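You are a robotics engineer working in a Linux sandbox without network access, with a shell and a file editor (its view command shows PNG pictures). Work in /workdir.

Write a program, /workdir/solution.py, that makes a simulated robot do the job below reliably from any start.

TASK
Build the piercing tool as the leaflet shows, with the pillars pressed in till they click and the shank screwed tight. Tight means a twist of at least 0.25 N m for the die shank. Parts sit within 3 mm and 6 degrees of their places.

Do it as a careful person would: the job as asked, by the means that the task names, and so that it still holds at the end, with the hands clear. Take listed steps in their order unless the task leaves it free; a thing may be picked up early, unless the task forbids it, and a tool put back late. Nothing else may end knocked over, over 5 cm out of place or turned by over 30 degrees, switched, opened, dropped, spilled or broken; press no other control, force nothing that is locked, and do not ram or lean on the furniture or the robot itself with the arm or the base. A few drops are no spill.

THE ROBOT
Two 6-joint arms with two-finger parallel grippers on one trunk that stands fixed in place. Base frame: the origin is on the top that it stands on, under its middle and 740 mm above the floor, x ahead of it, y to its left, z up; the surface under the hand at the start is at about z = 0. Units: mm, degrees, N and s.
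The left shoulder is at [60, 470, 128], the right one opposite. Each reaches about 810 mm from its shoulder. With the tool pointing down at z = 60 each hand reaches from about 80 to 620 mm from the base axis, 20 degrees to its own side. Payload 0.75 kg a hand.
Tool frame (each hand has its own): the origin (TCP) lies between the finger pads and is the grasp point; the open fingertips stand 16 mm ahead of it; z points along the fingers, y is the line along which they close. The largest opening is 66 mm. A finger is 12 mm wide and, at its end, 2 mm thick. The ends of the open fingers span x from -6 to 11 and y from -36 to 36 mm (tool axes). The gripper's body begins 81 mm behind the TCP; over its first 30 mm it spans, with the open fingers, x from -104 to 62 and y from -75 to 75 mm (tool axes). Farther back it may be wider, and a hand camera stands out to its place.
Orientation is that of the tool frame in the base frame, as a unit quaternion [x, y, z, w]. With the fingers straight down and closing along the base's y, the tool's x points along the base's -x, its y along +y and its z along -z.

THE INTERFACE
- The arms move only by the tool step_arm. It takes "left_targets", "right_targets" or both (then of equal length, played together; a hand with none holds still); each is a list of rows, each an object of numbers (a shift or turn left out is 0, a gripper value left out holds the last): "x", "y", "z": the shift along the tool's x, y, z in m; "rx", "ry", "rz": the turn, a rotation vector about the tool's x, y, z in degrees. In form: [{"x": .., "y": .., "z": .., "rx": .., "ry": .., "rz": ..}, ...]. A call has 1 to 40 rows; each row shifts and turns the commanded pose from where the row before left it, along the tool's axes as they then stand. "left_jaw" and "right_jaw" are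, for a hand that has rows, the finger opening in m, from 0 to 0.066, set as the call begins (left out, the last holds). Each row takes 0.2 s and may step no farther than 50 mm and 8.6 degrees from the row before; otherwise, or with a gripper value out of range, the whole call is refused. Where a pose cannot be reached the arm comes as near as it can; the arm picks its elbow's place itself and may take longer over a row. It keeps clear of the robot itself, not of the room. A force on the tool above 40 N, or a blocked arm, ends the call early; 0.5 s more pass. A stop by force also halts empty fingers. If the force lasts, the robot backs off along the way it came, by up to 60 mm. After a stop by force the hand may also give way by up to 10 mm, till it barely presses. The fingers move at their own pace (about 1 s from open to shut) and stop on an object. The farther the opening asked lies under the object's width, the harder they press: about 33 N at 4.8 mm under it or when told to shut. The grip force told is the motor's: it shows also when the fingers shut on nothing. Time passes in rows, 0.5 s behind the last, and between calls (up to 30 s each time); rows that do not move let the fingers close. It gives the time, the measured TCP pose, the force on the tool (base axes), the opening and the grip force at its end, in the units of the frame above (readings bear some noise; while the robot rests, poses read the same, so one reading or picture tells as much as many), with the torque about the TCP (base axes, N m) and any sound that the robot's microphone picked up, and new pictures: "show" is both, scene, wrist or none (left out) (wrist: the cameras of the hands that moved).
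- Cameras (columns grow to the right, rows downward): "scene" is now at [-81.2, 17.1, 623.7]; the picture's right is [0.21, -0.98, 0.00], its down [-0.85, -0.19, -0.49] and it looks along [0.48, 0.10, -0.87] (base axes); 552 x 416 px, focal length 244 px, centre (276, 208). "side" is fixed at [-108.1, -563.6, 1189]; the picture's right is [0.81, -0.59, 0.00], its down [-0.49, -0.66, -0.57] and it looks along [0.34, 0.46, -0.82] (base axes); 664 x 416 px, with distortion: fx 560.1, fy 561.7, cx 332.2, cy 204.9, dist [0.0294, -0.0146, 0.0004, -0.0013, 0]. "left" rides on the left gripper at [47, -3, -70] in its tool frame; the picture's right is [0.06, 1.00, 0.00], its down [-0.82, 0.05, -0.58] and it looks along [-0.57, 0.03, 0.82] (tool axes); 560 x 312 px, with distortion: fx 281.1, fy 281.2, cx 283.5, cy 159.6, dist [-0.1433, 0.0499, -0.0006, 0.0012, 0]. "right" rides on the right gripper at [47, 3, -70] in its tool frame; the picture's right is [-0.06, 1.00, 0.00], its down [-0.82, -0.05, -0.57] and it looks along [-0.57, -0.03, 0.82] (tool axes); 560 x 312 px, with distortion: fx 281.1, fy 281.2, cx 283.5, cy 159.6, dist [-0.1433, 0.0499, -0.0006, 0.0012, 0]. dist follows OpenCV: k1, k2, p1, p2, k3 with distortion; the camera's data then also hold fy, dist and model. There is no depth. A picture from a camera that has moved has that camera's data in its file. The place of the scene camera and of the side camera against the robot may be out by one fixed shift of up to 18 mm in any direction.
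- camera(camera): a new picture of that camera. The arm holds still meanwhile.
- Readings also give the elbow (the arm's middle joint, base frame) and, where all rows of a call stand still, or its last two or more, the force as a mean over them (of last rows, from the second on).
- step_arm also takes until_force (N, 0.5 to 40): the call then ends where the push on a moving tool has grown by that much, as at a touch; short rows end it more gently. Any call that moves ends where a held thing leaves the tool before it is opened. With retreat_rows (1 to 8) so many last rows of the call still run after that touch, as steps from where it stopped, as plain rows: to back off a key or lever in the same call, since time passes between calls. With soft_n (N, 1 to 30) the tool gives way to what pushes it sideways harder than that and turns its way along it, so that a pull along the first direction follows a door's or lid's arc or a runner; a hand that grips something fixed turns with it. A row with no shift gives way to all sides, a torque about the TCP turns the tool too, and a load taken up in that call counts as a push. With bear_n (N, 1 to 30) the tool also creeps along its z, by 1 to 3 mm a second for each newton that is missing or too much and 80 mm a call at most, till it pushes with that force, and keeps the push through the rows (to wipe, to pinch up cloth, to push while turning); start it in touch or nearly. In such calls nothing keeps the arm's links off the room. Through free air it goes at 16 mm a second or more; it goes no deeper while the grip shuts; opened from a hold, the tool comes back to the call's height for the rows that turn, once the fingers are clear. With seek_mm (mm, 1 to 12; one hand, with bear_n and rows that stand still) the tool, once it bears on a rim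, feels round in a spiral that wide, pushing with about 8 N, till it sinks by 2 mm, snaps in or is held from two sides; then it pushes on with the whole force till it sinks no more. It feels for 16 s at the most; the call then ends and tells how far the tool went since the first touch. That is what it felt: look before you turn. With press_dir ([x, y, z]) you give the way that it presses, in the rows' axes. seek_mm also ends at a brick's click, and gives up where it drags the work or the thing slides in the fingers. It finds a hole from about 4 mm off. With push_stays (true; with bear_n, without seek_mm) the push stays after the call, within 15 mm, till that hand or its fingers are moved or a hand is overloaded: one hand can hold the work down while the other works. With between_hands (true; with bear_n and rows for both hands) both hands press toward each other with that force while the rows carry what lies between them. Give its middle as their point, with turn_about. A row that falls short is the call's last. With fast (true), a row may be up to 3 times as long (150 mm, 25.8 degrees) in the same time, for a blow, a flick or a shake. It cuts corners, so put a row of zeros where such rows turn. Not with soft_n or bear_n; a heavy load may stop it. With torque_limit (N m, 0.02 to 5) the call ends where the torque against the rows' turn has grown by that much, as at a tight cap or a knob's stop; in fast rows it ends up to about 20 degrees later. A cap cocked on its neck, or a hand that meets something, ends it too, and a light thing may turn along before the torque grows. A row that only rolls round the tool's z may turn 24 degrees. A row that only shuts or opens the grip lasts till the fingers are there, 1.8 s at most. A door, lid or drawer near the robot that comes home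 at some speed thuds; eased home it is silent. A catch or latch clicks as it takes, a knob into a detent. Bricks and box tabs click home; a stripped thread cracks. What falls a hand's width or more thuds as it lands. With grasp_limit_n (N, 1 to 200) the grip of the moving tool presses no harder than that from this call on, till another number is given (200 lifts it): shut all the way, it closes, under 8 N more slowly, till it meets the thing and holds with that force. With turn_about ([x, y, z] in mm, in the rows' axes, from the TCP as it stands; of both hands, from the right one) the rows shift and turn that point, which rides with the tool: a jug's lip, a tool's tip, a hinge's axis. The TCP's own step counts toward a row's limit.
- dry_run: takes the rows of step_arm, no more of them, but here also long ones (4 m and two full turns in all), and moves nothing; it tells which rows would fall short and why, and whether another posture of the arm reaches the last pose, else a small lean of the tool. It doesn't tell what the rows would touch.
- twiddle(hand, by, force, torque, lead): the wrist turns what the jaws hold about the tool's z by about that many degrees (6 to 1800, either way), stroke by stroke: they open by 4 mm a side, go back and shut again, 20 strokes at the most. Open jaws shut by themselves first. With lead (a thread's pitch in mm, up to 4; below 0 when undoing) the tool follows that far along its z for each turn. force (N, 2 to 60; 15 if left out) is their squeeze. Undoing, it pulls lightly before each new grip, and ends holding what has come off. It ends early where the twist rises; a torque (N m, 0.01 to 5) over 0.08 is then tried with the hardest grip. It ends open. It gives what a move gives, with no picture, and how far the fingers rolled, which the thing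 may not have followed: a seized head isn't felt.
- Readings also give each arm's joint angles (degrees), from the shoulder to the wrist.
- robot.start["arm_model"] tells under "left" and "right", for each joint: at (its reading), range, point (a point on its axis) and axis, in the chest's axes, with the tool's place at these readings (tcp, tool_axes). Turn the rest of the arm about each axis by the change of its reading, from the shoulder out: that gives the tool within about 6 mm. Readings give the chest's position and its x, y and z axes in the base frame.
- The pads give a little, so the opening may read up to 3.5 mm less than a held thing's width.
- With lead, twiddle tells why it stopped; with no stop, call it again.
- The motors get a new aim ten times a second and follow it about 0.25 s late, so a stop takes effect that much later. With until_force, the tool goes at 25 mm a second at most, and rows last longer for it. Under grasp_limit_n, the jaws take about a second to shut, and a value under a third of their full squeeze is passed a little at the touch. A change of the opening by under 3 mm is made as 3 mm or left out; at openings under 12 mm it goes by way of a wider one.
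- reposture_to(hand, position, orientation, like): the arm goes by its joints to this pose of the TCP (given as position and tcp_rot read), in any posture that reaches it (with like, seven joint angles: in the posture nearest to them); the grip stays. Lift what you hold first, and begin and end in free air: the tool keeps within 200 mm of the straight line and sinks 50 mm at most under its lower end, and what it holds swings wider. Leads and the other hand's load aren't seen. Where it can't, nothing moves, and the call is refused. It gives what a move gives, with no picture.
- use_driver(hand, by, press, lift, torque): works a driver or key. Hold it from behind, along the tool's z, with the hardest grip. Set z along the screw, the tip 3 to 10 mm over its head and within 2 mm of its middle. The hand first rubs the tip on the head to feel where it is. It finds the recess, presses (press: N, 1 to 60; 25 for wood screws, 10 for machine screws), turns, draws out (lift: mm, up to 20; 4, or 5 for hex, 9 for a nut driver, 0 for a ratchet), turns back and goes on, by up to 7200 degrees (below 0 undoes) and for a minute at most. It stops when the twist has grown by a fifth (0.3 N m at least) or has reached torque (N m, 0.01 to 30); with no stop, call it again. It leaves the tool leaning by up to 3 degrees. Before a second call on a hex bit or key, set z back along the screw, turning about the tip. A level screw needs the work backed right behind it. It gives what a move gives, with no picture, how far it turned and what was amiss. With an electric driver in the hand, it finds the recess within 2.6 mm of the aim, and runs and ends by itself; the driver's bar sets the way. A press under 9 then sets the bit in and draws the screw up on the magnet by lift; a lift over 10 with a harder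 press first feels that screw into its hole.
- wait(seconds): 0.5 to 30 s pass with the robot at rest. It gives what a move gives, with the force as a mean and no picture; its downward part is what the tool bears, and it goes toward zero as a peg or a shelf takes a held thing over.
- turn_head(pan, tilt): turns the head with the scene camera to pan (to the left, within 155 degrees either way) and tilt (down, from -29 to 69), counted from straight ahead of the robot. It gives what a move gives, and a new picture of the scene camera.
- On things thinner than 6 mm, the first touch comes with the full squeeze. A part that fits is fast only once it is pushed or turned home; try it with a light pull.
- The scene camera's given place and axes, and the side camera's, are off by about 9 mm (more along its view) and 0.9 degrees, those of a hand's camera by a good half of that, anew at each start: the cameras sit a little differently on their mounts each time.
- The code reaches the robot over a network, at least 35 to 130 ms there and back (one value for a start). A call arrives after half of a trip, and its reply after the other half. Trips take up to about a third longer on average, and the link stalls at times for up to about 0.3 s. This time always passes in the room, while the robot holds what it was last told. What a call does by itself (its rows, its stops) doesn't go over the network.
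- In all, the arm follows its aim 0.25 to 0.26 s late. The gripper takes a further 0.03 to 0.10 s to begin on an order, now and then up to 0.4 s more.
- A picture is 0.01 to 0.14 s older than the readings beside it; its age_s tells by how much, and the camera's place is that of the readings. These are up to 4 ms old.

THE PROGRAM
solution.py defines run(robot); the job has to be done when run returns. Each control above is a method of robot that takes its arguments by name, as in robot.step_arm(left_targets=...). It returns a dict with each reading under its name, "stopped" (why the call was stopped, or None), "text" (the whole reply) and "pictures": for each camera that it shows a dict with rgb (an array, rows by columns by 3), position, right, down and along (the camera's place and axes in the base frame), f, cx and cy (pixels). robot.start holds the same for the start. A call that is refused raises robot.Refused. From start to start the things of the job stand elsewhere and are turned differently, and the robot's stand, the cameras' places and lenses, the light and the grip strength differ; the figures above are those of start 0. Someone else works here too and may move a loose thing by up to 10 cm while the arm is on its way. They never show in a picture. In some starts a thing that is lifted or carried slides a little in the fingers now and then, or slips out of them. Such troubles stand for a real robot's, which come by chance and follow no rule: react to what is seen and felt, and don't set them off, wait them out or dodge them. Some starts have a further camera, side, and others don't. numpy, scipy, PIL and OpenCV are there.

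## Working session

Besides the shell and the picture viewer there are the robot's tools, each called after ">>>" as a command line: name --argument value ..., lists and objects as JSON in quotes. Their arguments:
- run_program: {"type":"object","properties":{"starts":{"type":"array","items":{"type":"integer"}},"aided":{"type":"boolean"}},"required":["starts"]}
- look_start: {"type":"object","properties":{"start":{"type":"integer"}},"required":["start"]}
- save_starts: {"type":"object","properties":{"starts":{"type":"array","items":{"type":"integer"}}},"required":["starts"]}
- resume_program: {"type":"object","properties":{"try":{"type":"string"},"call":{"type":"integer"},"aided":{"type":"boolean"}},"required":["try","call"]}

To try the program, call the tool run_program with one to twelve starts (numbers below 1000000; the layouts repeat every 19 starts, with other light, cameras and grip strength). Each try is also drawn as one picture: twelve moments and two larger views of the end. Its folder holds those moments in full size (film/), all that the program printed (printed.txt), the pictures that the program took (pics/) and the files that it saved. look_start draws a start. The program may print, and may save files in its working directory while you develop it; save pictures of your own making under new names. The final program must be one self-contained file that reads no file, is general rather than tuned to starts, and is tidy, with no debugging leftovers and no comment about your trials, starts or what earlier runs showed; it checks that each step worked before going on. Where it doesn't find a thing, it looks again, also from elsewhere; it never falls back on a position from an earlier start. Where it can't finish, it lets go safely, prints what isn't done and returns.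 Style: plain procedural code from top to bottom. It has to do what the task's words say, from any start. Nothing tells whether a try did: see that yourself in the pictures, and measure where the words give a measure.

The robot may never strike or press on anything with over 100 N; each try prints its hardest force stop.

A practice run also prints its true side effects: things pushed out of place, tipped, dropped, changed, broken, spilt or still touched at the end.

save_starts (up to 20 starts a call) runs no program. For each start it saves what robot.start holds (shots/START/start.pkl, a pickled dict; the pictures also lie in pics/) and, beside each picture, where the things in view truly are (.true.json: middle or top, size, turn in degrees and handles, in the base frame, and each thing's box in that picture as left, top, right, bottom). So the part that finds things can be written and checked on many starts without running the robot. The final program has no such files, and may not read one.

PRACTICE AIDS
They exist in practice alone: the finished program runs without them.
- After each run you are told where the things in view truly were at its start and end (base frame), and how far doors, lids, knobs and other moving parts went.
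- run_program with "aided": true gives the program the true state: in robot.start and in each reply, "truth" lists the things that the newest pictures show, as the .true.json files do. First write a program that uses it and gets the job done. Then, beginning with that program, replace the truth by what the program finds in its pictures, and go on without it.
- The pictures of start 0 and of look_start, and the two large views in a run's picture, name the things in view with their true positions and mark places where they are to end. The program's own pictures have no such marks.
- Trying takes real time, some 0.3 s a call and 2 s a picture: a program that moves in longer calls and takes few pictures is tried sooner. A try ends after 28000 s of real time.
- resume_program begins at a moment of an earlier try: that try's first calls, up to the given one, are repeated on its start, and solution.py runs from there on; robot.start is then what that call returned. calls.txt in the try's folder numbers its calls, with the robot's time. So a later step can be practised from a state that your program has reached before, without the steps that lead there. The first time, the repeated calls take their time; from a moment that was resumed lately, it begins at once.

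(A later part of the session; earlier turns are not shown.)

>>> run_program --starts '[183,184,185,186,187,188,189,190,191,192,193,194]'

```text
start 183: the program ran to its end; ended at 1707 s after 747 calls; force stops 0; side effects: none; picture: runs/033_start183/film.png
truly, at the start (base frame, mm): die shoe middle [355.0, 27.0, 12.0], turned 24.0 degrees; die block middle [267.0, 344.0, 8.0], turned -67.0 degrees; stripper bridge middle [415.0, 257.0, 9.0], turned -161.0 degrees; punch plate middle [158.0, -36.0, 17.0], turned -88.0 degrees; dowel pin middle [405.0, -108.0, 31.0], turned -79.0 degrees; die button middle [507.0, 62.0, 11.0], turned 48.0 degrees; die spring middle [388.0, 167.0, 20.0], turned 160.0 degrees; pillar bush middle [479.0, -234.0, 12.0], turned 7.0 degrees; piercing punch middle [508.0, -27.0, 19.0], turned -177.0 degrees; dowel pin middle [414.0, -153.0, 31.0], turned -79.0 degrees; die button middle [232.0, 169.0, 11.0], turned 107.0 degrees; die spring middle [449.0, 378.0, 20.0], turned 2.0 degrees; pillar bush middle [238.0, -88.0, 12.0], turned -156.0 degrees; piercing punch middle [406.0, -225.0, 19.0], turned -138.0 degrees; die shank middle [288.0, 195.0, 21.0], turned 5.0 degrees; guide pillar middle [452.0, -99.0, 56.0], turned -79.0 degrees
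truly, at the end (base frame, mm): die shoe middle [355.0, 27.0, 12.0], turned 23.0 degrees; die block middle [354.0, 27.0, 32.0], turned 24.0 degrees; stripper bridge middle [354.0, 27.0, 49.0], turned -156.0 degrees; punch plate middle [354.0, 27.0, 86.0], turned 23.0 degrees; dowel pin middle [330.0, 3.0, 35.0], turned -10.0 degrees; die button middle [341.0, 21.0, 35.0], turned -20.0 degrees; die spring middle [413.0, 51.0, 44.0], turned -146.0 degrees; pillar bush middle [296.0, 2.0, 76.0], turned 2.0 degrees; piercing punch middle [368.0, 33.0, 70.0], turned 146.0 degrees; dowel pin middle [379.0, 51.0, 35.0], turned -34.0 degrees; die button middle [368.0, 33.0, 35.0], turned 84.0 degrees; die spring middle [296.0, 1.0, 44.0], turned -125.0 degrees; pillar bush middle [414.0, 52.0, 76.0], turned -147.0 degrees; piercing punch middle [340.0, 22.0, 70.0], turned -145.0 degrees; die shank middle [354.0, 27.0, 110.0], turned 16.0 degrees; guide pillar middle [296.0, 1.0, 54.0], turned -126.0 degrees
The piercing tool is built.

start 184: the program ran to its end; ended at 1951 s after 908 calls; force stops 0; side effects: none; picture: runs/033_start184/film.png
truly, at the start (base frame, mm): die shoe middle [409.0, 41.0, 12.0], turned 74.0 degrees; die block middle [204.0, 234.0, 8.0], turned 142.0 degrees; stripper bridge middle [340.0, 227.0, 9.0], turned -128.0 degrees; punch plate middle [145.0, 89.0, 17.0], turned -168.0 degrees; dowel pin middle [347.0, -136.0, 31.0], turned -89.0 degrees; die button middle [470.0, -196.0, 11.0], turned -2.0 degrees; die spring middle [317.0, 373.0, 20.0], turned 30.0 degrees; pillar bush middle [168.0, 7.0, 12.0], turned -74.0 degrees; piercing punch middle [464.0, -115.0, 19.0], turned -164.0 degrees; dowel pin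 middle [348.0, -182.0, 31.0], turned -89.0 degrees; die button middle [182.0, -100.0, 11.0], turned 140.0 degrees; die spring middle [448.0, 335.0, 20.0], turned 19.0 degrees; pillar bush middle [238.0, -27.0, 12.0], turned -178.0 degrees; piercing punch middle [191.0, -158.0, 19.0], turned 141.0 degrees; die shank middle [433.0, 245.0, 21.0], turned 3.0 degrees; guide pillar middle [395.0, -134.0, 56.0], turned -89.0 degrees
truly, at the end (base frame, mm): die shoe middle [408.0, 41.0, 12.0], turned 74.0 degrees; die block middle [408.0, 41.0, 32.0], turned 75.0 degrees; stripper bridge middle [409.0, 41.0, 49.0], turned -106.0 degrees; punch plate middle [409.0, 41.0, 86.0], turned 73.0 degrees; dowel pin middle [412.0, 7.0, 35.0], turned -72.0 degrees; die spring middle [391.0, -21.0, 44.0], turned -32.0 degrees; pillar bush middle [426.0, 102.0, 76.0], turned -45.0 degrees; dowel pin middle [406.0, 75.0, 35.0], turned -72.0 degrees; die button middle [404.0, 27.0, 35.0], turned -166.0 degrees; die spring middle [426.0, 102.0, 44.0], turned -56.0 degrees; pillar bush middle [391.0, -21.0, 76.0], turned 166.0 degrees; piercing punch middle [413.0, 56.0, 70.0], turned 108.0 degrees; die shank middle [409.0, 41.0, 110.0], turned -39.0 degrees; guide pillar middle [426.0, 102.0, 54.0], turned -92.0 degrees; guide pillar middle [391.0, -21.0, 54.0], turned -91.0 degrees; lamination pack middle [394.0, -425.0, 46.0], turned -90.0 degrees
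The piercing tool is built.

start 185: the program ran to its end; ended at 1874 s after 804 calls; force stops 0; side effects: none; picture: runs/033_start185/film.png
truly, at the start (base frame, mm): die shoe middle [129.0, -179.0, 12.0], turned 108.0 degrees; die block middle [197.0, 234.0, 8.0], turned 97.0 degrees; stripper bridge middle [372.0, 243.0, 9.0], turned -118.0 degrees; punch plate middle [249.0, 111.0, 17.0], turned 0.0 degrees; dowel pin middle [401.0, -148.0, 31.0], turned -71.0 degrees; die button middle [468.0, -42.0, 11.0], turned 48.0 degrees; die spring middle [356.0, 31.0, 20.0], turned -66.0 degrees; pillar bush middle [233.0, -29.0, 12.0], turned 6.0 degrees; piercing punch middle [154.0, 17.0, 19.0], turned 95.0 degrees; dowel pin middle [416.0, -192.0, 31.0], turned -71.0 degrees; die button middle [358.0, -74.0, 11.0], turned 116.0 degrees; die spring middle [282.0, 215.0, 20.0], turned -29.0 degrees; pillar bush middle [239.0, -254.0, 12.0], turned -32.0 degrees; piercing punch middle [287.0, -97.0, 19.0], turned 44.0 degrees; die shank middle [448.0, 53.0, 21.0], turned 71.0 degrees; guide pillar middle [446.0, -132.0, 56.0], turned -71.0 degrees
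truly, at the end (base frame, mm): die shoe middle [129.0, -179.0, 12.0], turned 108.0 degrees; die block middle [129.0, -179.0, 32.0], turned 107.0 degrees; stripper bridge middle [129.0, -179.0, 49.0], turned -72.0 degrees; punch plate middle [129.0, -179.0, 86.0], turned -73.0 degrees; dowel pin middle [108.0, -152.0, 35.0], turned 3.0 degrees; die button middle [125.0, -165.0, 35.0], turned 156.0 degrees; pillar bush middle [110.0, -118.0, 76.0], turned 8.0 degrees; piercing punch middle [125.0, -164.0, 70.0], turned 110.0 degrees; dowel pin middle [150.0, -206.0, 35.0], turned -25.0 degrees; die button middle [133.0, -194.0, 35.0], turned 169.0 degrees; die spring middle [110.0, -118.0, 44.0], turned -58.0 degrees; pillar bush middle [148.0, -240.0, 76.0], turned -15.0 degrees; piercing punch middle [133.0, -193.0, 70.0], turned 75.0 degrees; die shank middle [129.0, -179.0, 110.0], turned 86.0 degrees; guide pillar middle [110.0, -118.0, 54.0], turned -58.0 degrees; guide pillar middle [148.0, -240.0, 54.0], turned -12.0 degrees
While fitting a spring: the spring does not show where it was.
The piercing tool is built.

start 186: the program ran to its end; ended at 1754 s after 792 calls; force stops 0; side effects: none; picture: runs/033_start186/film.png
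truly, at the start (base frame, mm): die shoe middle [340.0, 13.0, 12.0], turned -89.0 degrees; die block middle [257.0, 230.0, 8.0], turned 68.0 degrees; stripper bridge middle [347.0, 217.0, 9.0], turned -86.0 degrees; punch plate middle [141.0, -18.0, 17.0], turned 55.0 degrees; dowel pin middle [375.0, -126.0, 31.0], turned -95.0 degrees; die button middle [411.0, 191.0, 11.0], turned -94.0 degrees; die spring middle [126.0, 226.0, 20.0], turned 131.0 degrees; pillar bush middle [196.0, -156.0, 12.0], turned 37.0 degrees; piercing punch middle [251.0, -105.0, 19.0], turned 30.0 degrees; dowel pin middle [371.0, -172.0, 31.0], turned -95.0 degrees; die button middle [479.0, -62.0, 11.0], turned -174.0 degrees; die spring middle [387.0, 340.0, 20.0], turned -71.0 degrees; pillar bush middle [464.0, 22.0, 12.0], turned -92.0 degrees; piercing punch middle [392.0, -276.0, 19.0], turned -139.0 degrees; die shank middle [147.0, 139.0, 21.0], turned -56.0 degrees; guide pillar middle [423.0, -130.0, 56.0], turned -95.0 degrees
truly, at the end (base frame, mm): die shoe middle [340.0, 13.0, 12.0], turned -89.0 degrees; die block middle [340.0, 13.0, 32.0], turned 91.0 degrees; stripper bridge middle [340.0, 13.0, 49.0], turned -89.0 degrees; punch plate middle [340.0, 13.0, 86.0], turned 90.0 degrees; dowel pin middle [353.0, -19.0, 35.0], turned -56.0 degrees; die button middle [341.0, -2.0, 35.0], turned -123.0 degrees; die spring middle [340.0, 76.0, 44.0], turned 131.0 degrees; pillar bush middle [341.0, -51.0, 76.0], turned 39.0 degrees; piercing punch middle [340.0, 29.0, 70.0], turned -6.0 degrees; dowel pin middle [328.0, 45.0, 35.0], turned -49.0 degrees; die button middle [340.0, 28.0, 35.0], turned -57.0 degrees; die spring middle [341.0, -51.0, 44.0], turned -21.0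 degrees; pillar bush middle [339.0, 77.0, 76.0], turned -106.0 degrees; piercing punch middle [340.0, -2.0, 70.0], turned -95.0 degrees; die shank middle [340.0, 13.0, 110.0], turned -36.0 degrees; guide pillar middle [341.0, -51.0, 54.0], turned -73.0 degrees
While fitting a spring: the spring is not where it was.
The piercing tool is built.

start 187: the program ran to its end; ended at 1805 s after 788 calls; force stops 0; side effects: none; picture: runs/033_start187/film.png
truly, at the start (base frame, mm): die shoe middle [323.0, 62.0, 12.0], turned -96.0 degrees; die block middle [215.0, 190.0, 8.0], turned -100.0 degrees; stripper bridge middle [285.0, 350.0, 9.0], turned 47.0 degrees; punch plate middle [162.0, 1.0, 17.0], turned 73.0 degrees; dowel pin middle [381.0, -137.0, 31.0], turned -90.0 degrees; die button middle [140.0, 124.0, 11.0], turned 179.0 degrees; die spring middle [424.0, 257.0, 20.0], turned 2.0 degrees; pillar bush middle [357.0, -270.0, 12.0], turned -98.0 degrees; piercing punch middle [274.0, -266.0, 19.0], turned -63.0 degrees; dowel pin middle [381.0, -183.0, 31.0], turned -90.0 degrees; die button middle [413.0, -33.0, 11.0], turned -109.0 degrees; die spring middle [162.0, 311.0, 20.0], turned 127.0 degrees; pillar bush middle [244.0, -144.0, 12.0], turned -126.0 degrees; piercing punch middle [203.0, -249.0, 19.0], turned 42.0 degrees; die shank middle [338.0, 237.0, 21.0], turned -147.0 degrees; guide pillar middle [429.0, -138.0, 56.0], turned -90.0 degrees
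truly, at the end (base frame, mm): die shoe middle [323.0, 62.0, 12.0], turned -96.0 degrees; die block middle [322.0, 62.0, 32.0], turned -96.0 degrees; stripper bridge middle [323.0, 63.0, 49.0], turned -96.0 degrees; punch plate middle [323.0, 63.0, 86.0], turned 83.0 degrees; dowel pin middle [314.0, 95.0, 35.0], turned -59.0 degrees; die button middle [323.0, 77.0, 35.0], turned -141.0 degrees; die spring middle [330.0, 126.0, 44.0], turned -19.0 degrees; pillar bush middle [316.0, -1.0, 76.0], turned -63.0 degrees; piercing punch middle [321.0, 48.0, 70.0], turned -37.0 degrees; dowel pin middle [331.0, 29.0, 35.0], turned -39.0 degrees; die button middle [321.0, 47.0, 35.0], turned -40.0 degrees; die spring middle [316.0, -2.0, 44.0], turned 97.0 degrees; pillar bush middle [330.0, 126.0, 76.0], turned -102.0 degrees; piercing punch middle [325.0, 78.0, 70.0], turned 33.0 degrees; die shank middle [323.0, 63.0, 110.0], turned -163.0 degrees; guide pillar middle [316.0, -1.0, 54.0], turned -80.0 degrees
While fitting a block: the block does not show where it was.
The piercing tool is built.

start 188: the program ran to its end; ended at 1831 s after 849 calls; force stops 0; side effects: none; picture: runs/033_start188/film.png
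truly, at the start (base frame, mm): die shoe middle [339.0, 81.0, 12.0], turned -112.0 degrees; die block middle [367.0, 434.0, 8.0], turned -51.0 degrees; stripper bridge middle [344.0, 254.0, 9.0], turned -61.0 degrees; punch plate middle [124.0, 137.0, 17.0], turned -161.0 degrees; dowel pin middle [338.0, -124.0, 31.0], turned -89.0 degrees; die button middle [172.0, -45.0, 11.0], turned 116.0 degrees; die spring middle [257.0, 234.0, 20.0], turned 159.0 degrees; pillar bush middle [117.0, -209.0, 12.0], turned -3.0 degrees; piercing punch middle [467.0, -48.0, 19.0], turned -68.0 degrees; dowel pin middle [339.0, -170.0, 31.0], turned -89.0 degrees; die button middle [193.0, 15.0, 11.0], turned -40.0 degrees; die spring middle [199.0, 234.0, 20.0], turned 3.0 degrees; pillar bush middle [446.0, -274.0, 12.0], turned -29.0 degrees; piercing punch middle [135.0, 28.0, 19.0], turned 123.0 degrees; die shank middle [79.0, 232.0, 21.0], turned 68.0 degrees; guide pillar middle [386.0, -123.0, 56.0], turned -89.0 degrees
truly, at the end (base frame, mm): die shoe middle [339.0, 81.0, 12.0], turned -112.0 degrees; die block middle [339.0, 81.0, 32.0], turned -112.0 degrees; stripper bridge middle [339.0, 81.0, 49.0], turned -112.0 degrees; punch plate middle [339.0, 80.0, 86.0], turned -112.0 degrees; dowel pin middle [338.0, 47.0, 35.0], turned -82.0 degrees; die button middle [345.0, 96.0, 35.0], turned 110.0 degrees; die spring middle [364.0, 141.0, 44.0], turned 121.0 degrees; pillar bush middle [363.0, 140.0, 76.0], turned 22.0 degrees; piercing punch middle [333.0, 67.0, 70.0], turned -71.0 degrees; dowel pin middle [340.0, 115.0, 35.0], turned -88.0 degrees; die button middle [333.0, 68.0, 35.0], turned -62.0 degrees; die spring middle [315.0, 22.0, 44.0], turned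 -64.0 degrees; pillar bush middle [315.0, 22.0, 76.0], turned -7.0 degrees; piercing punch middle [345.0, 95.0, 70.0], turned 101.0 degrees; die shank middle [339.0, 80.0, 110.0], turned 71.0 degrees; guide pillar middle [315.0, 22.0, 54.0], turned -97.0 degrees
The piercing tool is built.

start 189: the program ran to its end; ended at 2025 s after 905 calls; force stops 0; side effects: none; picture: runs/033_start189/film.png
truly, at the start (base frame, mm): die shoe middle [362.0, 53.0, 12.0], turned -66.0 degrees; die block middle [105.0, 102.0, 8.0], turned -15.0 degrees; stripper bridge middle [176.0, 356.0, 9.0], turned 88.0 degrees; punch plate middle [236.0, -163.0, 17.0], turned 100.0 degrees; dowel pin middle [396.0, -114.0, 31.0], turned -96.0 degrees; die button middle [434.0, -258.0, 11.0], turned 108.0 degrees; die spring middle [457.0, 215.0, 20.0], turned 52.0 degrees; pillar bush middle [390.0, 226.0, 12.0], turned -121.0 degrees; piercing punch middle [330.0, -251.0, 19.0], turned 140.0 degrees; dowel pin middle [391.0, -159.0, 31.0], turned -96.0 degrees; die button middle [325.0, -319.0, 11.0], turned -155.0 degrees; die spring middle [317.0, 310.0, 20.0], turned -98.0 degrees; pillar bush middle [223.0, 132.0, 12.0], turned -67.0 degrees; piercing punch middle [163.0, -156.0, 19.0], turned -57.0 degrees; die shank middle [192.0, -19.0, 21.0], turned 179.0 degrees; guide pillar middle [444.0, -119.0, 56.0], turned -96.0 degrees
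truly, at the end (base frame, mm): die shoe middle [362.0, 53.0, 12.0], turned -66.0 degrees; die block middle [362.0, 54.0, 32.0], turned -66.0 degrees; stripper bridge middle [362.0, 53.0, 49.0], turned -66.0 degrees; punch plate middle [362.0, 54.0, 86.0], turned 113.0 degrees; dowel pin middle [338.0, 78.0, 35.0], turned -100.0 degrees; die button middle [356.0, 68.0, 35.0], turned 161.0 degrees; die spring middle [388.0, -5.0, 44.0], turned 14.0 degrees; pillar bush middle [336.0, 112.0, 76.0], turned -159.0 degrees; piercing punch middle [367.0, 39.0, 70.0], turned -164.0 degrees; dowel pin middle [385.0, 29.0, 35.0], turned -100.0 degrees; die button middle [368.0, 40.0, 35.0], turned -104.0 degrees; die spring middle [336.0, 111.0, 44.0], turned -124.0 degrees; pillar bush middle [387.0, -6.0, 76.0], turned -83.0 degrees; piercing punch middle [356.0, 68.0, 70.0], turned -40.0 degrees; die shank middle [362.0, 54.0, 110.0], turned -161.0 degrees; guide pillar middle [387.0, -5.0, 54.0], turned -50.0 degrees
While fitting a plate: the plate does not show where it was.
The piercing tool is built.

start 190: the program ran to its end; ended at 1898 s after 813 calls; force stops 0; side effects: none; picture: runs/033_start190/film.png
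truly, at the start (base frame, mm): die shoe middle [358.0, 71.0, 12.0], turned -94.0 degrees; die block middle [142.0, 210.0, 8.0], turned -36.0 degrees; stripper bridge middle [462.0, 282.0, 9.0], turned -111.0 degrees; punch plate middle [204.0, -118.0, 17.0], turned 91.0 degrees; dowel pin middle [354.0, -63.0, 31.0], turned -93.0 degrees; die button middle [375.0, 265.0, 11.0], turned -149.0 degrees; die spring middle [250.0, 113.0, 20.0], turned -110.0 degrees; pillar bush middle [469.0, -263.0, 12.0], turned 47.0 degrees; piercing punch middle [260.0, -99.0, 19.0], turned 97.0 degrees; dowel pin middle [352.0, -109.0, 31.0], turned -93.0 degrees; die button middle [402.0, -205.0, 11.0], turned -166.0 degrees; die spring middle [238.0, 203.0, 20.0], turned 84.0 degrees; pillar bush middle [483.0, 6.0, 12.0], turned 105.0 degrees; piercing punch middle [499.0, 104.0, 19.0], turned -38.0 degrees; die shank middle [227.0, 466.0, 21.0], turned -21.0 degrees; guide pillar middle [402.0, -65.0, 56.0], turned -93.0 degrees
truly, at the end (base frame, mm): die shoe middle [358.0, 71.0, 12.0], turned -94.0 degrees; die block middle [357.0, 71.0, 32.0], turned -94.0 degrees; stripper bridge middle [358.0, 71.0, 49.0], turned -94.0 degrees; punch plate middle [357.0, 72.0, 86.0], turned 86.0 degrees; dowel pin middle [348.0, 104.0, 35.0], turned -128.0 degrees; die button middle [358.0, 86.0, 35.0], turned -156.0 degrees; die spring middle [352.0, 7.0, 44.0], turned -94.0 degrees; pillar bush middle [352.0, 8.0, 76.0], turned 147.0 degrees; piercing punch middle [358.0, 87.0, 70.0], turned 75.0 degrees; dowel pin middle [367.0, 38.0, 35.0], turned -38.0 degrees; die button middle [356.0, 56.0, 35.0], turned -109.0 degrees; die spring middle [362.0, 134.0, 44.0], turned 64.0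 degrees; pillar bush middle [362.0, 135.0, 76.0], turned 100.0 degrees; piercing punch middle [501.0, 75.0, 6.0], turned -146.0 degrees; die shank middle [227.0, 466.0, 21.0], turned -21.0 degrees; guide pillar middle [363.0, 135.0, 54.0], turned -65.0 degrees
While fitting a plate: the plate is not where it was.
While fitting a punch: the punch is not where it was.
While fitting a punch: the punch is not where it was.
While fitting a punch: the punch is not where it was.
While fitting a punch: the punch is not where it was.
While fitting a punch: the punch is not where it was.
While fitting a punch: the punch is not where it was.
While fitting a punch: the left hand has no free way.
Stopped because the left hand has no free way. Not fitted: punch, shank.

start 191: the program ran to its end; ended at 1616 s after 719 calls; force stops 0; side effects: none; picture: runs/033_start191/film.png
truly, at the start (base frame, mm): die shoe middle [346.0, 1.0, 12.0], turned -88.0 degrees; die block middle [161.0, 123.0, 8.0], turned -164.0 degrees; stripper bridge middle [225.0, 262.0, 9.0], turned -165.0 degrees; punch plate middle [166.0, -123.0, 17.0], turned 11.0 degrees; dowel pin middle [423.0, -127.0, 31.0], turned -90.0 degrees; die button middle [517.0, 290.0, 11.0], turned -136.0 degrees; die spring middle [353.0, 234.0, 20.0], turned 152.0 degrees; pillar bush middle [492.0, -2.0, 12.0], turned 127.0 degrees; piercing punch middle [278.0, -115.0, 19.0], turned 3.0 degrees; dowel pin middle [423.0, -173.0, 31.0], turned -90.0 degrees; die button middle [322.0, 187.0, 11.0], turned -76.0 degrees; die spring middle [444.0, 284.0, 20.0], turned -63.0 degrees; pillar bush middle [339.0, -286.0, 12.0], turned 162.0 degrees; piercing punch middle [317.0, -199.0, 19.0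], turned -150.0 degrees; die shank middle [263.0, 413.0, 21.0], turned -102.0 degrees; guide pillar middle [471.0, -127.0, 56.0], turned -90.0 degrees
truly, at the end (base frame, mm): die shoe middle [346.0, 2.0, 12.0], turned -88.0 degrees; die block middle [345.0, 2.0, 32.0], turned -88.0 degrees; stripper bridge middle [346.0, 2.0, 49.0], turned 91.0 degrees; punch plate middle [346.0, 2.0, 86.0], turned 91.0 degrees; dowel pin middle [359.0, -30.0, 35.0], turned -55.0 degrees; die button middle [346.0, -13.0, 35.0], turned 136.0 degrees; die spring middle [344.0, 65.0, 44.0], turned 123.0 degrees; pillar bush middle [344.0, 66.0, 76.0], turned 140.0 degrees; piercing punch middle [346.0, 17.0, 70.0], turned -28.0 degrees; dowel pin middle [333.0, 34.0, 35.0], turned -31.0 degrees; die button middle [345.0, 17.0, 35.0], turned -34.0 degrees; die spring middle [349.0, -62.0, 44.0], turned -124.0 degrees; pillar bush middle [348.0, -62.0, 76.0], turned 179.0 degrees; piercing punch middle [346.0, -13.0, 70.0], turned -122.0 degrees; die shank middle [346.0, 2.0, 110.0], turned -67.0 degrees; guide pillar middle [348.0, -62.0, 54.0], turned -73.0 degrees
The piercing tool is built.

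start 192: the program ran to its end; ended at 1668 s after 745 calls; force stops 0; side effects: none; picture: runs/033_start192/film.png
truly, at the start (base frame, mm): die shoe middle [352.0, 25.0, 12.0], turned -88.0 degrees; die block middle [490.0, 417.0, 8.0], turned -34.0 degrees; stripper bridge middle [449.0, 169.0, 9.0], turned 179.0 degrees; punch plate middle [282.0, 228.0, 17.0], turned -91.0 degrees; dowel pin middle [449.0, -132.0, 31.0], turned -89.0 degrees; die button middle [430.0, 5.0, 11.0], turned 126.0 degrees; die spring middle [239.0, 15.0, 20.0], turned -92.0 degrees; pillar bush middle [444.0, 67.0, 12.0], turned -59.0 degrees; piercing punch middle [438.0, -251.0, 19.0], turned 36.0 degrees; dowel pin middle [450.0, -178.0, 31.0], turned -89.0 degrees; die button middle [493.0, -11.0, 11.0], turned -33.0 degrees; die spring middle [389.0, 344.0, 20.0], turned 3.0 degrees; pillar bush middle [169.0, -13.0, 12.0], turned 168.0 degrees; piercing punch middle [344.0, -215.0, 19.0], turned 69.0 degrees; die shank middle [360.0, 229.0, 21.0], turned 107.0 degrees; guide pillar middle [497.0, -131.0, 56.0], turned -89.0 degrees
truly, at the end (base frame, mm): die shoe middle [352.0, 25.0, 12.0], turned -88.0 degrees; die block middle [352.0, 24.0, 32.0], turned -89.0 degrees; stripper bridge middle [352.0, 23.0, 49.0], turned 91.0 degrees; punch plate middle [351.0, 24.0, 86.0], turned -89.0 degrees; dowel pin middle [339.0, 56.0, 35.0], turned -49.0 degrees; die button middle [352.0, 9.0, 35.0], turned 95.0 degrees; die spring middle [354.0, -40.0, 44.0], turned -78.0 degrees; pillar bush middle [350.0, 89.0, 76.0], turned -74.0 degrees; dowel pin middle [364.0, -8.0, 35.0], turned -55.0 degrees; die button middle [352.0, 39.0, 35.0],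 turned 46.0 degrees; die spring middle [349.0, 88.0, 44.0], turned -56.0 degrees; pillar bush middle [353.0, -39.0, 76.0], turned 136.0 degrees; piercing punch middle [352.0, 39.0, 70.0], turned 80.0 degrees; die shank middle [351.0, 24.0, 110.0], turned 84.0 degrees; guide pillar middle [354.0, -39.0, 54.0], turned -72.0 degrees; guide pillar middle [349.0, 89.0, 54.0], turned -74.0 degrees
The piercing tool is built.

start 193: the program ran to its end; ended at 273 s after 97 calls; force stops 0; side effects: none; picture: runs/033_start193/film.png
truly, at the start (base frame, mm): die shoe middle [330.0, 207.0, 12.0], turned -98.0 degrees; die block middle [502.0, 522.0, 8.0], turned -68.0 degrees; stripper bridge middle [211.0, 371.0, 9.0], turned 177.0 degrees; punch plate middle [92.0, 159.0, 17.0], turned 139.0 degrees; dowel pin middle [395.0, 70.0, 31.0], turned -91.0 degrees; die button middle [388.0, -27.0, 11.0], turned 58.0 degrees; die spring middle [306.0, 422.0, 20.0], turned 160.0 degrees; pillar bush middle [469.0, 171.0, 12.0], turned 89.0 degrees; piercing punch middle [320.0, -31.0, 19.0], turned 158.0 degrees; dowel pin middle [395.0, 24.0, 31.0], turned -91.0 degrees; die button middle [491.0, 306.0, 11.0], turned 103.0 degrees; die spring middle [382.0, 520.0, 20.0], turned 169.0 degrees; pillar bush middle [131.0, 291.0, 12.0], turned 172.0 degrees; piercing punch middle [506.0, 263.0, 19.0], turned 58.0 degrees; die shank middle [435.0, 384.0, 21.0], turned 86.0 degrees; guide pillar middle [443.0, 70.0, 56.0], turned -91.0 degrees
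truly, at the end (base frame, mm): die shoe middle [330.0, 207.0, 12.0], turned -98.0 degrees; die block middle [502.0, 522.0, 8.0], turned -68.0 degrees; stripper bridge middle [211.0, 371.0, 9.0], turned 177.0 degrees; punch plate middle [92.0, 159.0, 17.0], turned 139.0 degrees; dowel pin middle [322.0, 240.0, 35.0], turned -143.0 degrees; die button middle [388.0, -27.0, 11.0], turned 58.0 degrees; die spring middle [306.0, 422.0, 20.0], turned 160.0 degrees; pillar bush middle [469.0, 171.0, 12.0], turned 89.0 degrees; piercing punch middle [320.0, -31.0, 19.0], turned 158.0 degrees; dowel pin middle [395.0, 24.0, 31.0], turned -88.0 degrees; die button middle [491.0, 306.0, 11.0], turned 103.0 degrees; die spring middle [382.0, 520.0, 20.0], turned 169.0 degrees; pillar bush middle [131.0, 291.0, 12.0], turned 172.0 degrees; piercing punch middle [506.0, 263.0, 19.0], turned 58.0 degrees; die shank middle [435.0, 384.0, 21.0], turned 86.0 degrees; guide pillar middle [443.0, 70.0, 56.0], turned -91.0 degrees
While fitting a dowel: the dowel is not where it was.
While fitting a dowel: no hand can get at the dowel.
While fitting a dowel: no hand can get at the dowel.
While fitting a dowel: no hand can get at the dowel.
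While fitting a dowel: no hand can get at the dowel.
While fitting a dowel: no hand can get at the dowel.
While fitting a dowel: no hand can get at the dowel.
Stopped because no hand can get at the dowel. Not fitted: dowel, block, button, bridge, pillar, spring, bush, plate, punch, shank.

start 194: the program ran to its end; ended at 1679 s after 733 calls; force stops 0; side effects: none; picture: runs/033_start194/film.png
truly, at the start (base frame, mm): die shoe middle [359.0, 74.0, 12.0], turned -92.0 degrees; die block middle [215.0, 290.0, 8.0], turned -34.0 degrees; stripper bridge middle [398.0, 355.0, 9.0], turned -43.0 degrees; punch plate middle [152.0, 24.0, 17.0], turned 161.0 degrees; dowel pin middle [385.0, -84.0, 31.0], turned -98.0 degrees; die button middle [151.0, 103.0, 11.0], turned -36.0 degrees; die spring middle [417.0, 225.0, 20.0], turned -20.0 degrees; pillar bush middle [487.0, -4.0, 12.0], turned -126.0 degrees; piercing punch middle [354.0, 282.0, 19.0], turned -83.0 degrees; dowel pin middle [379.0, -130.0, 31.0], turned -98.0 degrees; die button middle [438.0, 68.0, 11.0], turned 71.0 degrees; die spring middle [485.0, 62.0, 20.0], turned 160.0 degrees; pillar bush middle [270.0, -218.0, 12.0], turned -71.0 degrees; piercing punch middle [195.0, -78.0, 19.0], turned 178.0 degrees; die shank middle [373.0, 450.0, 21.0], turned 163.0 degrees; guide pillar middle [432.0, -90.0, 56.0], turned -98.0 degrees
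truly, at the end (base frame, mm): die shoe middle [359.0, 74.0, 12.0], turned -92.0 degrees; die block middle [359.0, 75.0, 32.0], turned -91.0 degrees; stripper bridge middle [359.0, 75.0, 49.0], turned -92.0 degrees; punch plate middle [359.0, 75.0, 86.0], turned 87.0 degrees; dowel pin middle [348.0, 107.0, 35.0], turned -59.0 degrees; die button middle [360.0, 90.0, 35.0], turned -37.0 degrees; die spring middle [362.0, 139.0, 44.0], turned -69.0 degrees; pillar bush middle [362.0, 138.0, 76.0], turned -142.0 degrees; piercing punch middle [358.0, 60.0, 70.0], turned -149.0 degrees; dowel pin middle [370.0, 42.0, 35.0], turned -53.0 degrees; die button middle [359.0, 59.0, 35.0], turned 70.0 degrees; die spring middle [357.0, 11.0, 44.0], turned 112.0 degrees; pillar bush middle [356.0, 11.0, 76.0], turned -56.0 degrees; piercing punch middle [361.0, 90.0, 70.0], turned 167.0 degrees; die shank middle [359.0, 75.0, 110.0], turned 97.0 degrees; guide pillar middle [362.0, 138.0, 54.0], turned -92.0 degrees
The piercing tool is built.
```

```bash
cd /workdir; md5sum solution.py; ls runs/033_start193 runs/033_start193/pics | head -80; ls runs/033_start190/pics | wc -l; tail -30 runs/033_start193/calls.txt | cut -c1-200
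```

```text
53fc7ecaf6f38629d0b766a6da53e682  solution.py
runs/033_start193:
calls.txt
film
film.png
pics
printed.txt
solution.py

runs/033_start193/pics:
000_left.json
000_left.png
000_right.json
000_right.png
000_scene.json
000_scene.png
000_side.json
000_side.png
007_left.json
007_left.png
010_left.json
010_left.png
012_left.json
012_left.png
015_left.json
015_left.png
017_left.json
017_left.png
020_left.json
020_left.png
023_left.json
023_left.png
025_left.json
025_left.png
030_right.json
030_right.png
032_right.json
032_right.png
035_right.json
035_right.png
037_right.json
037_right.png
040_right.json
040_right.png
042_right.json
042_right.png
045_right.json
045_right.png
047_right.json
047_right.png
052_left.json
052_left.png
055_left.json
055_left.png
057_left.json
057_left.png
064_left.json
064_left.png
067_left.json
067_left.png
070_left.json
070_left.png
075_left.json
075_left.png
083_left.json
083_left.png
086_left.json
086_left.png
088_left.json
088_left.png
091_left.json
091_left.png
093_left.json
093_left.png
100_left.json
100_left.png
107_left.json
107_left.png
109_left.json
109_left.png
113_right.json
504
68 171.2 s step_arm
69 171.9 s step_arm
70 174.2 s step_arm
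71 175.0 s step_arm
72 177.0 s step_arm
73 177.8 s step_arm
74 179.6 s step_arm
75 181.0 s step_arm
76 183.0 s step_arm
77 184.9 s step_arm
78 186.1 s step_arm
79 186.9 s step_arm
80 188.9 s step_arm
81 189.7 s reposture_to
82 191.1 s step_arm
83 193.0 s step_arm
84 196.0 s step_arm
85 196.8 s step_arm
86 200.0 s step_arm
87 200.8 s step_arm
88 205.3 s step_arm
89 209.5 s step_arm
90 210.4 s step_arm
91 228.3 s step_arm
92 229.0 s step_arm
93 237.7 s step_arm
94 239.9 s step_arm
95 245.8 s step_arm
96 247.8 s step_arm
97 273.3 s step_arm
```

View /workdir/runs/033_start193/film.png

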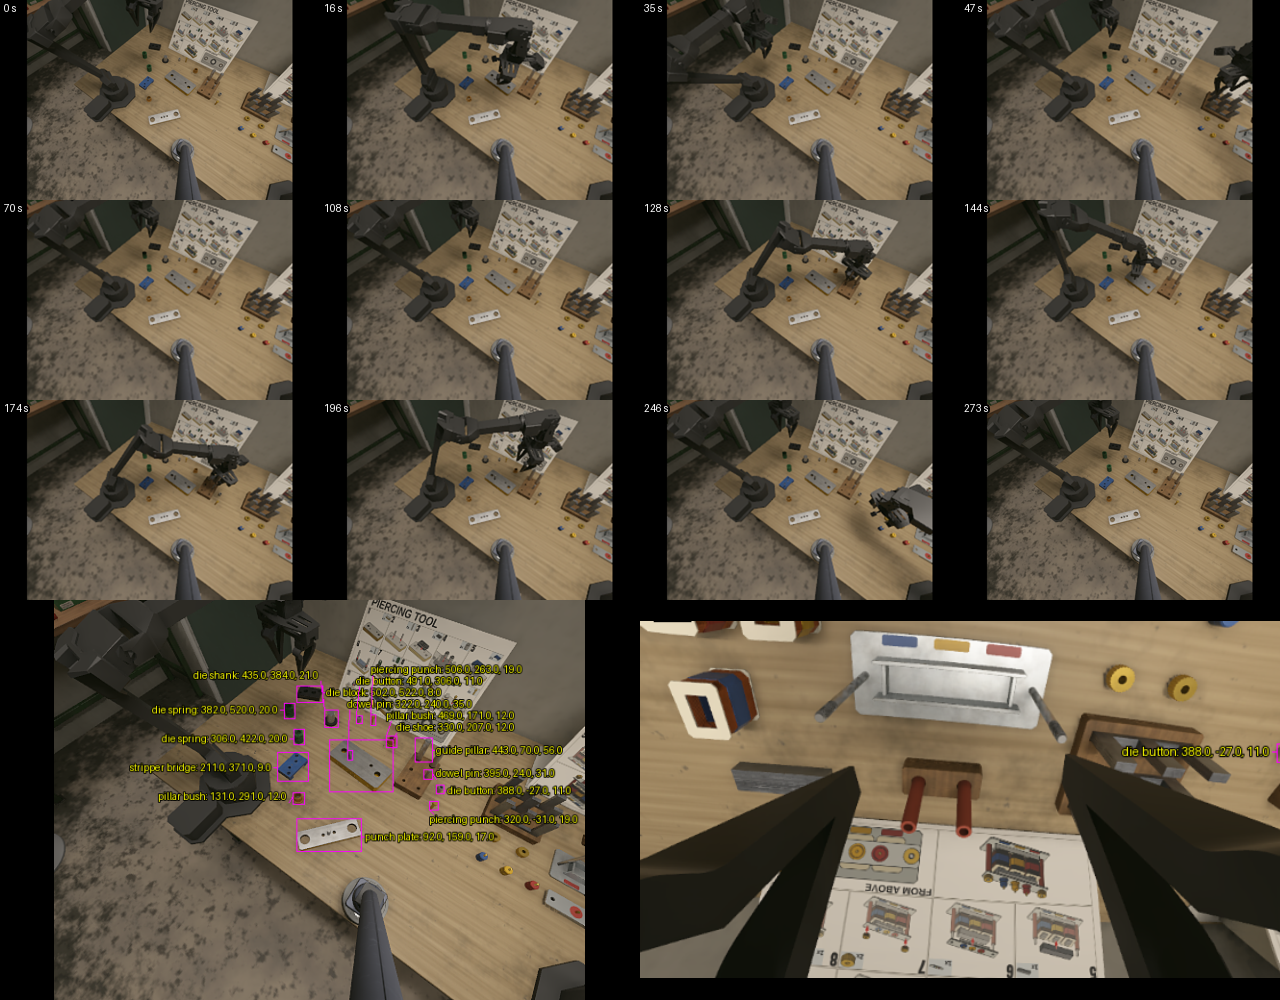

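```bash
cd /workdir; ls runs/033_start193/pics | grep png | tail -22 | tr '\n' ' '; cat > dev/pm.py <<'EOF'
import sys, cv2, numpy as np, glob
run, out, cols = sys.argv[1:4]; cols = int(cols)
ims = []
for n in sys.argv[4:]:
    f = glob.glob('/workdir/runs/%s/pics/%s_*.png' % (run, n.zfill(3)))[0]
    im = cv2.imread(f); im = (255 * (im / 255.) ** 0.75).astype(np.uint8)
    cv2.putText(im, f.split('/')[-1], (5, 300), 0, 0.6, (0, 255, 255), 2); ims.append(im)
while len(ims) % cols: ims.append(0 * ims[0])
cv2.imwrite('/workdir/v/%s.png' % out, np.vstack([np.hstack(ims[i:i + cols]) for i in range(0, len(ims), cols)]))
EOF
python dev/pm.py 033_start193 a 3 88 91 93 100 107 109; ls runs/033_start190/pics | grep png | tail -75 | tr '\n' ' '
```

```text
037_right.png 040_right.png 042_right.png 045_right.png 047_right.png 052_left.png 055_left.png 057_left.png 064_left.png 067_left.png 070_left.png 075_left.png 083_left.png 086_left.png 088_left.png 091_left.png 093_left.png 100_left.png 107_left.png 109_left.png 113_right.png 116_right.png 627_left.png 641_left.png 644_left.png 646_left.png 661_left.png 663_left.png 665_left.png 667_left.png 669_left.png 677_left.png 680_left.png 682_left.png 687_left.png 699_left.png 701_left.png 703_left.png 705_left.png 707_left.png 711_left.png 718_left.png 720_left.png 723_right.png 726_left.png 728_left.png 730_left.png 732_left.png 734_left.png 736_left.png 743_left.png 745_left.png 749_right.png 752_left.png 754_left.png 756_left.png 758_left.png 760_left.png 762_left.png 769_left.png 771_left.png 774_right.png 778_left.png 780_left.png 782_left.png 784_left.png 786_left.png 788_left.png 795_left.png 797_left.png 800_right.png 803_left.png 805_left.png 807_left.png 810_left.png 812_left.png 814_left.png 821_left.png 823_left.png 826_right.png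 829_left.png 831_left.png 833_left.png 835_left.png 837_left.png 839_left.png 846_left.png 849_left.png 852_right.png 855_left.png 857_left.png 859_left.png 861_left.png 863_left.png 865_left.png 870_left.png 872_left.png 
```

View /workdir/v/a.png

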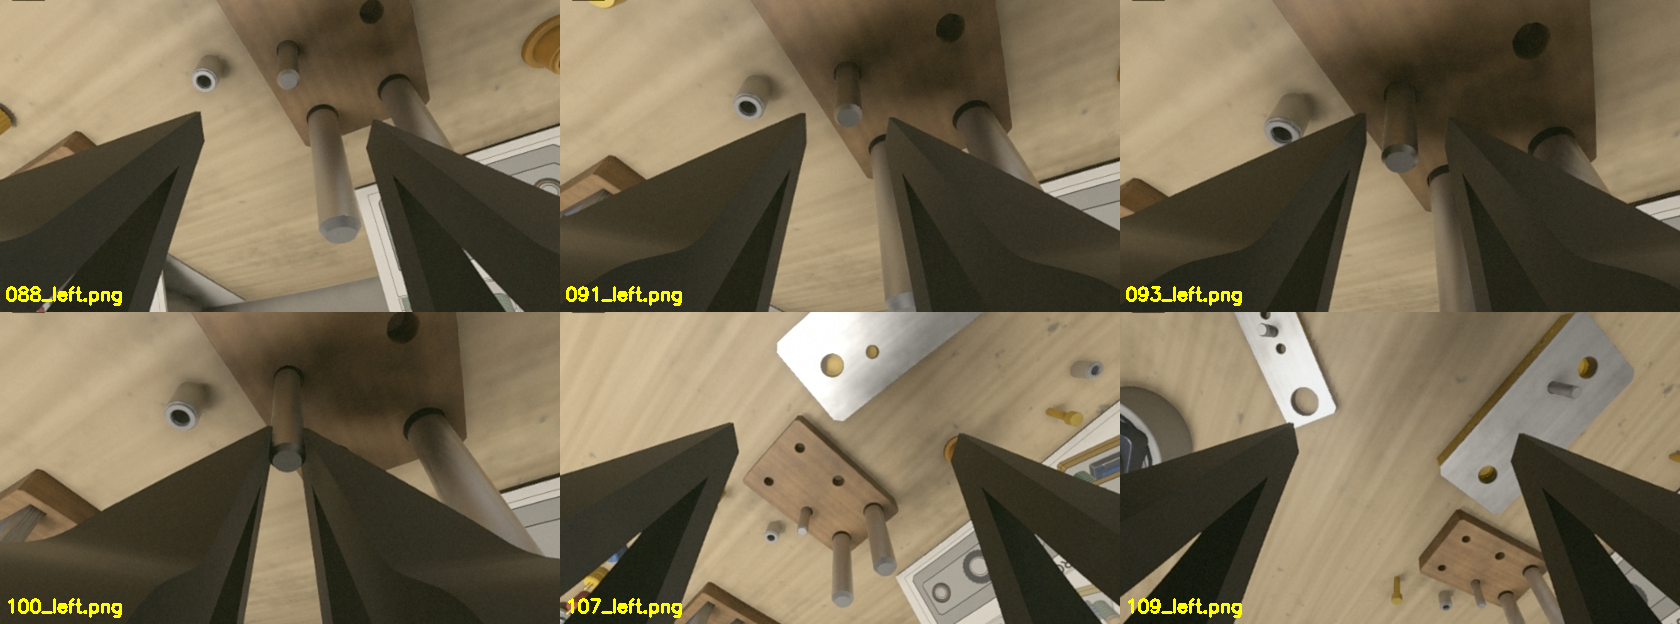

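View /workdir/runs/033_start190/film.png

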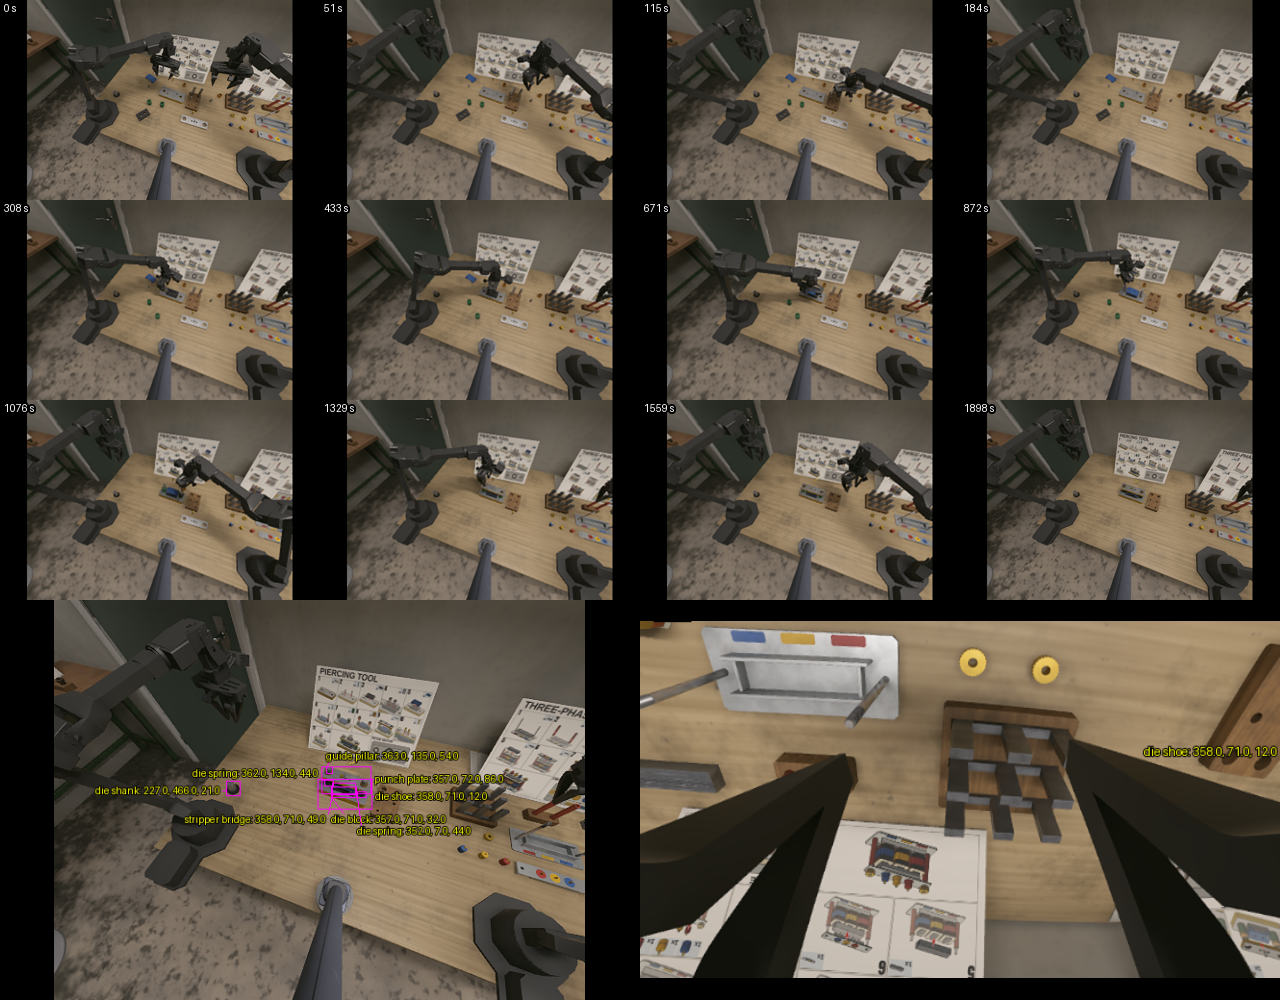

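```bash
cd /workdir; python dev/pm.py 033_start190 a 3 703 705 707 711 718 720 726 728 730 732 734 736 743 745 758; tail -170 runs/033_start190/calls.txt | head -60 | tr '\n' ';' | sed 's/ s step_arm//g'
```

```text
644 1453.8;645 1454.6;646 1456.7;647 1457.5;648 1459.2;649 1460.0;650 1461.9;651 1463.3;652 1465.3;653 1466.1;654 1468.1;655 1468.9 s reposture_to;656 1470.3;657 1472.5;658 1478.6;659 1479.4;660 1482.8;661 1483.6;662 1486.7;663 1490.9;664 1491.7;665 1497.5;666 1503.4;667 1504.2;668 1510.3;669 1511.1;670 1515.6;671 1516.4;672 1527.0;673 1527.8;674 1529.9;675 1530.7;676 1532.5;677 1533.3;678 1535.2;679 1536.4;680 1537.8;681 1539.2;682 1541.5;683 1546.9;684 1547.9;685 1551.2;686 1552.0;687 1555.1;688 1559.3;689 1560.1;690 1565.8;691 1571.7;692 1572.5;693 1579.6;694 1580.4;695 1586.0;696 1586.8;697 1597.3;698 1598.1;699 1600.2;700 1601.0;701 1602.8;702 1603.7;703 1605.5;
```

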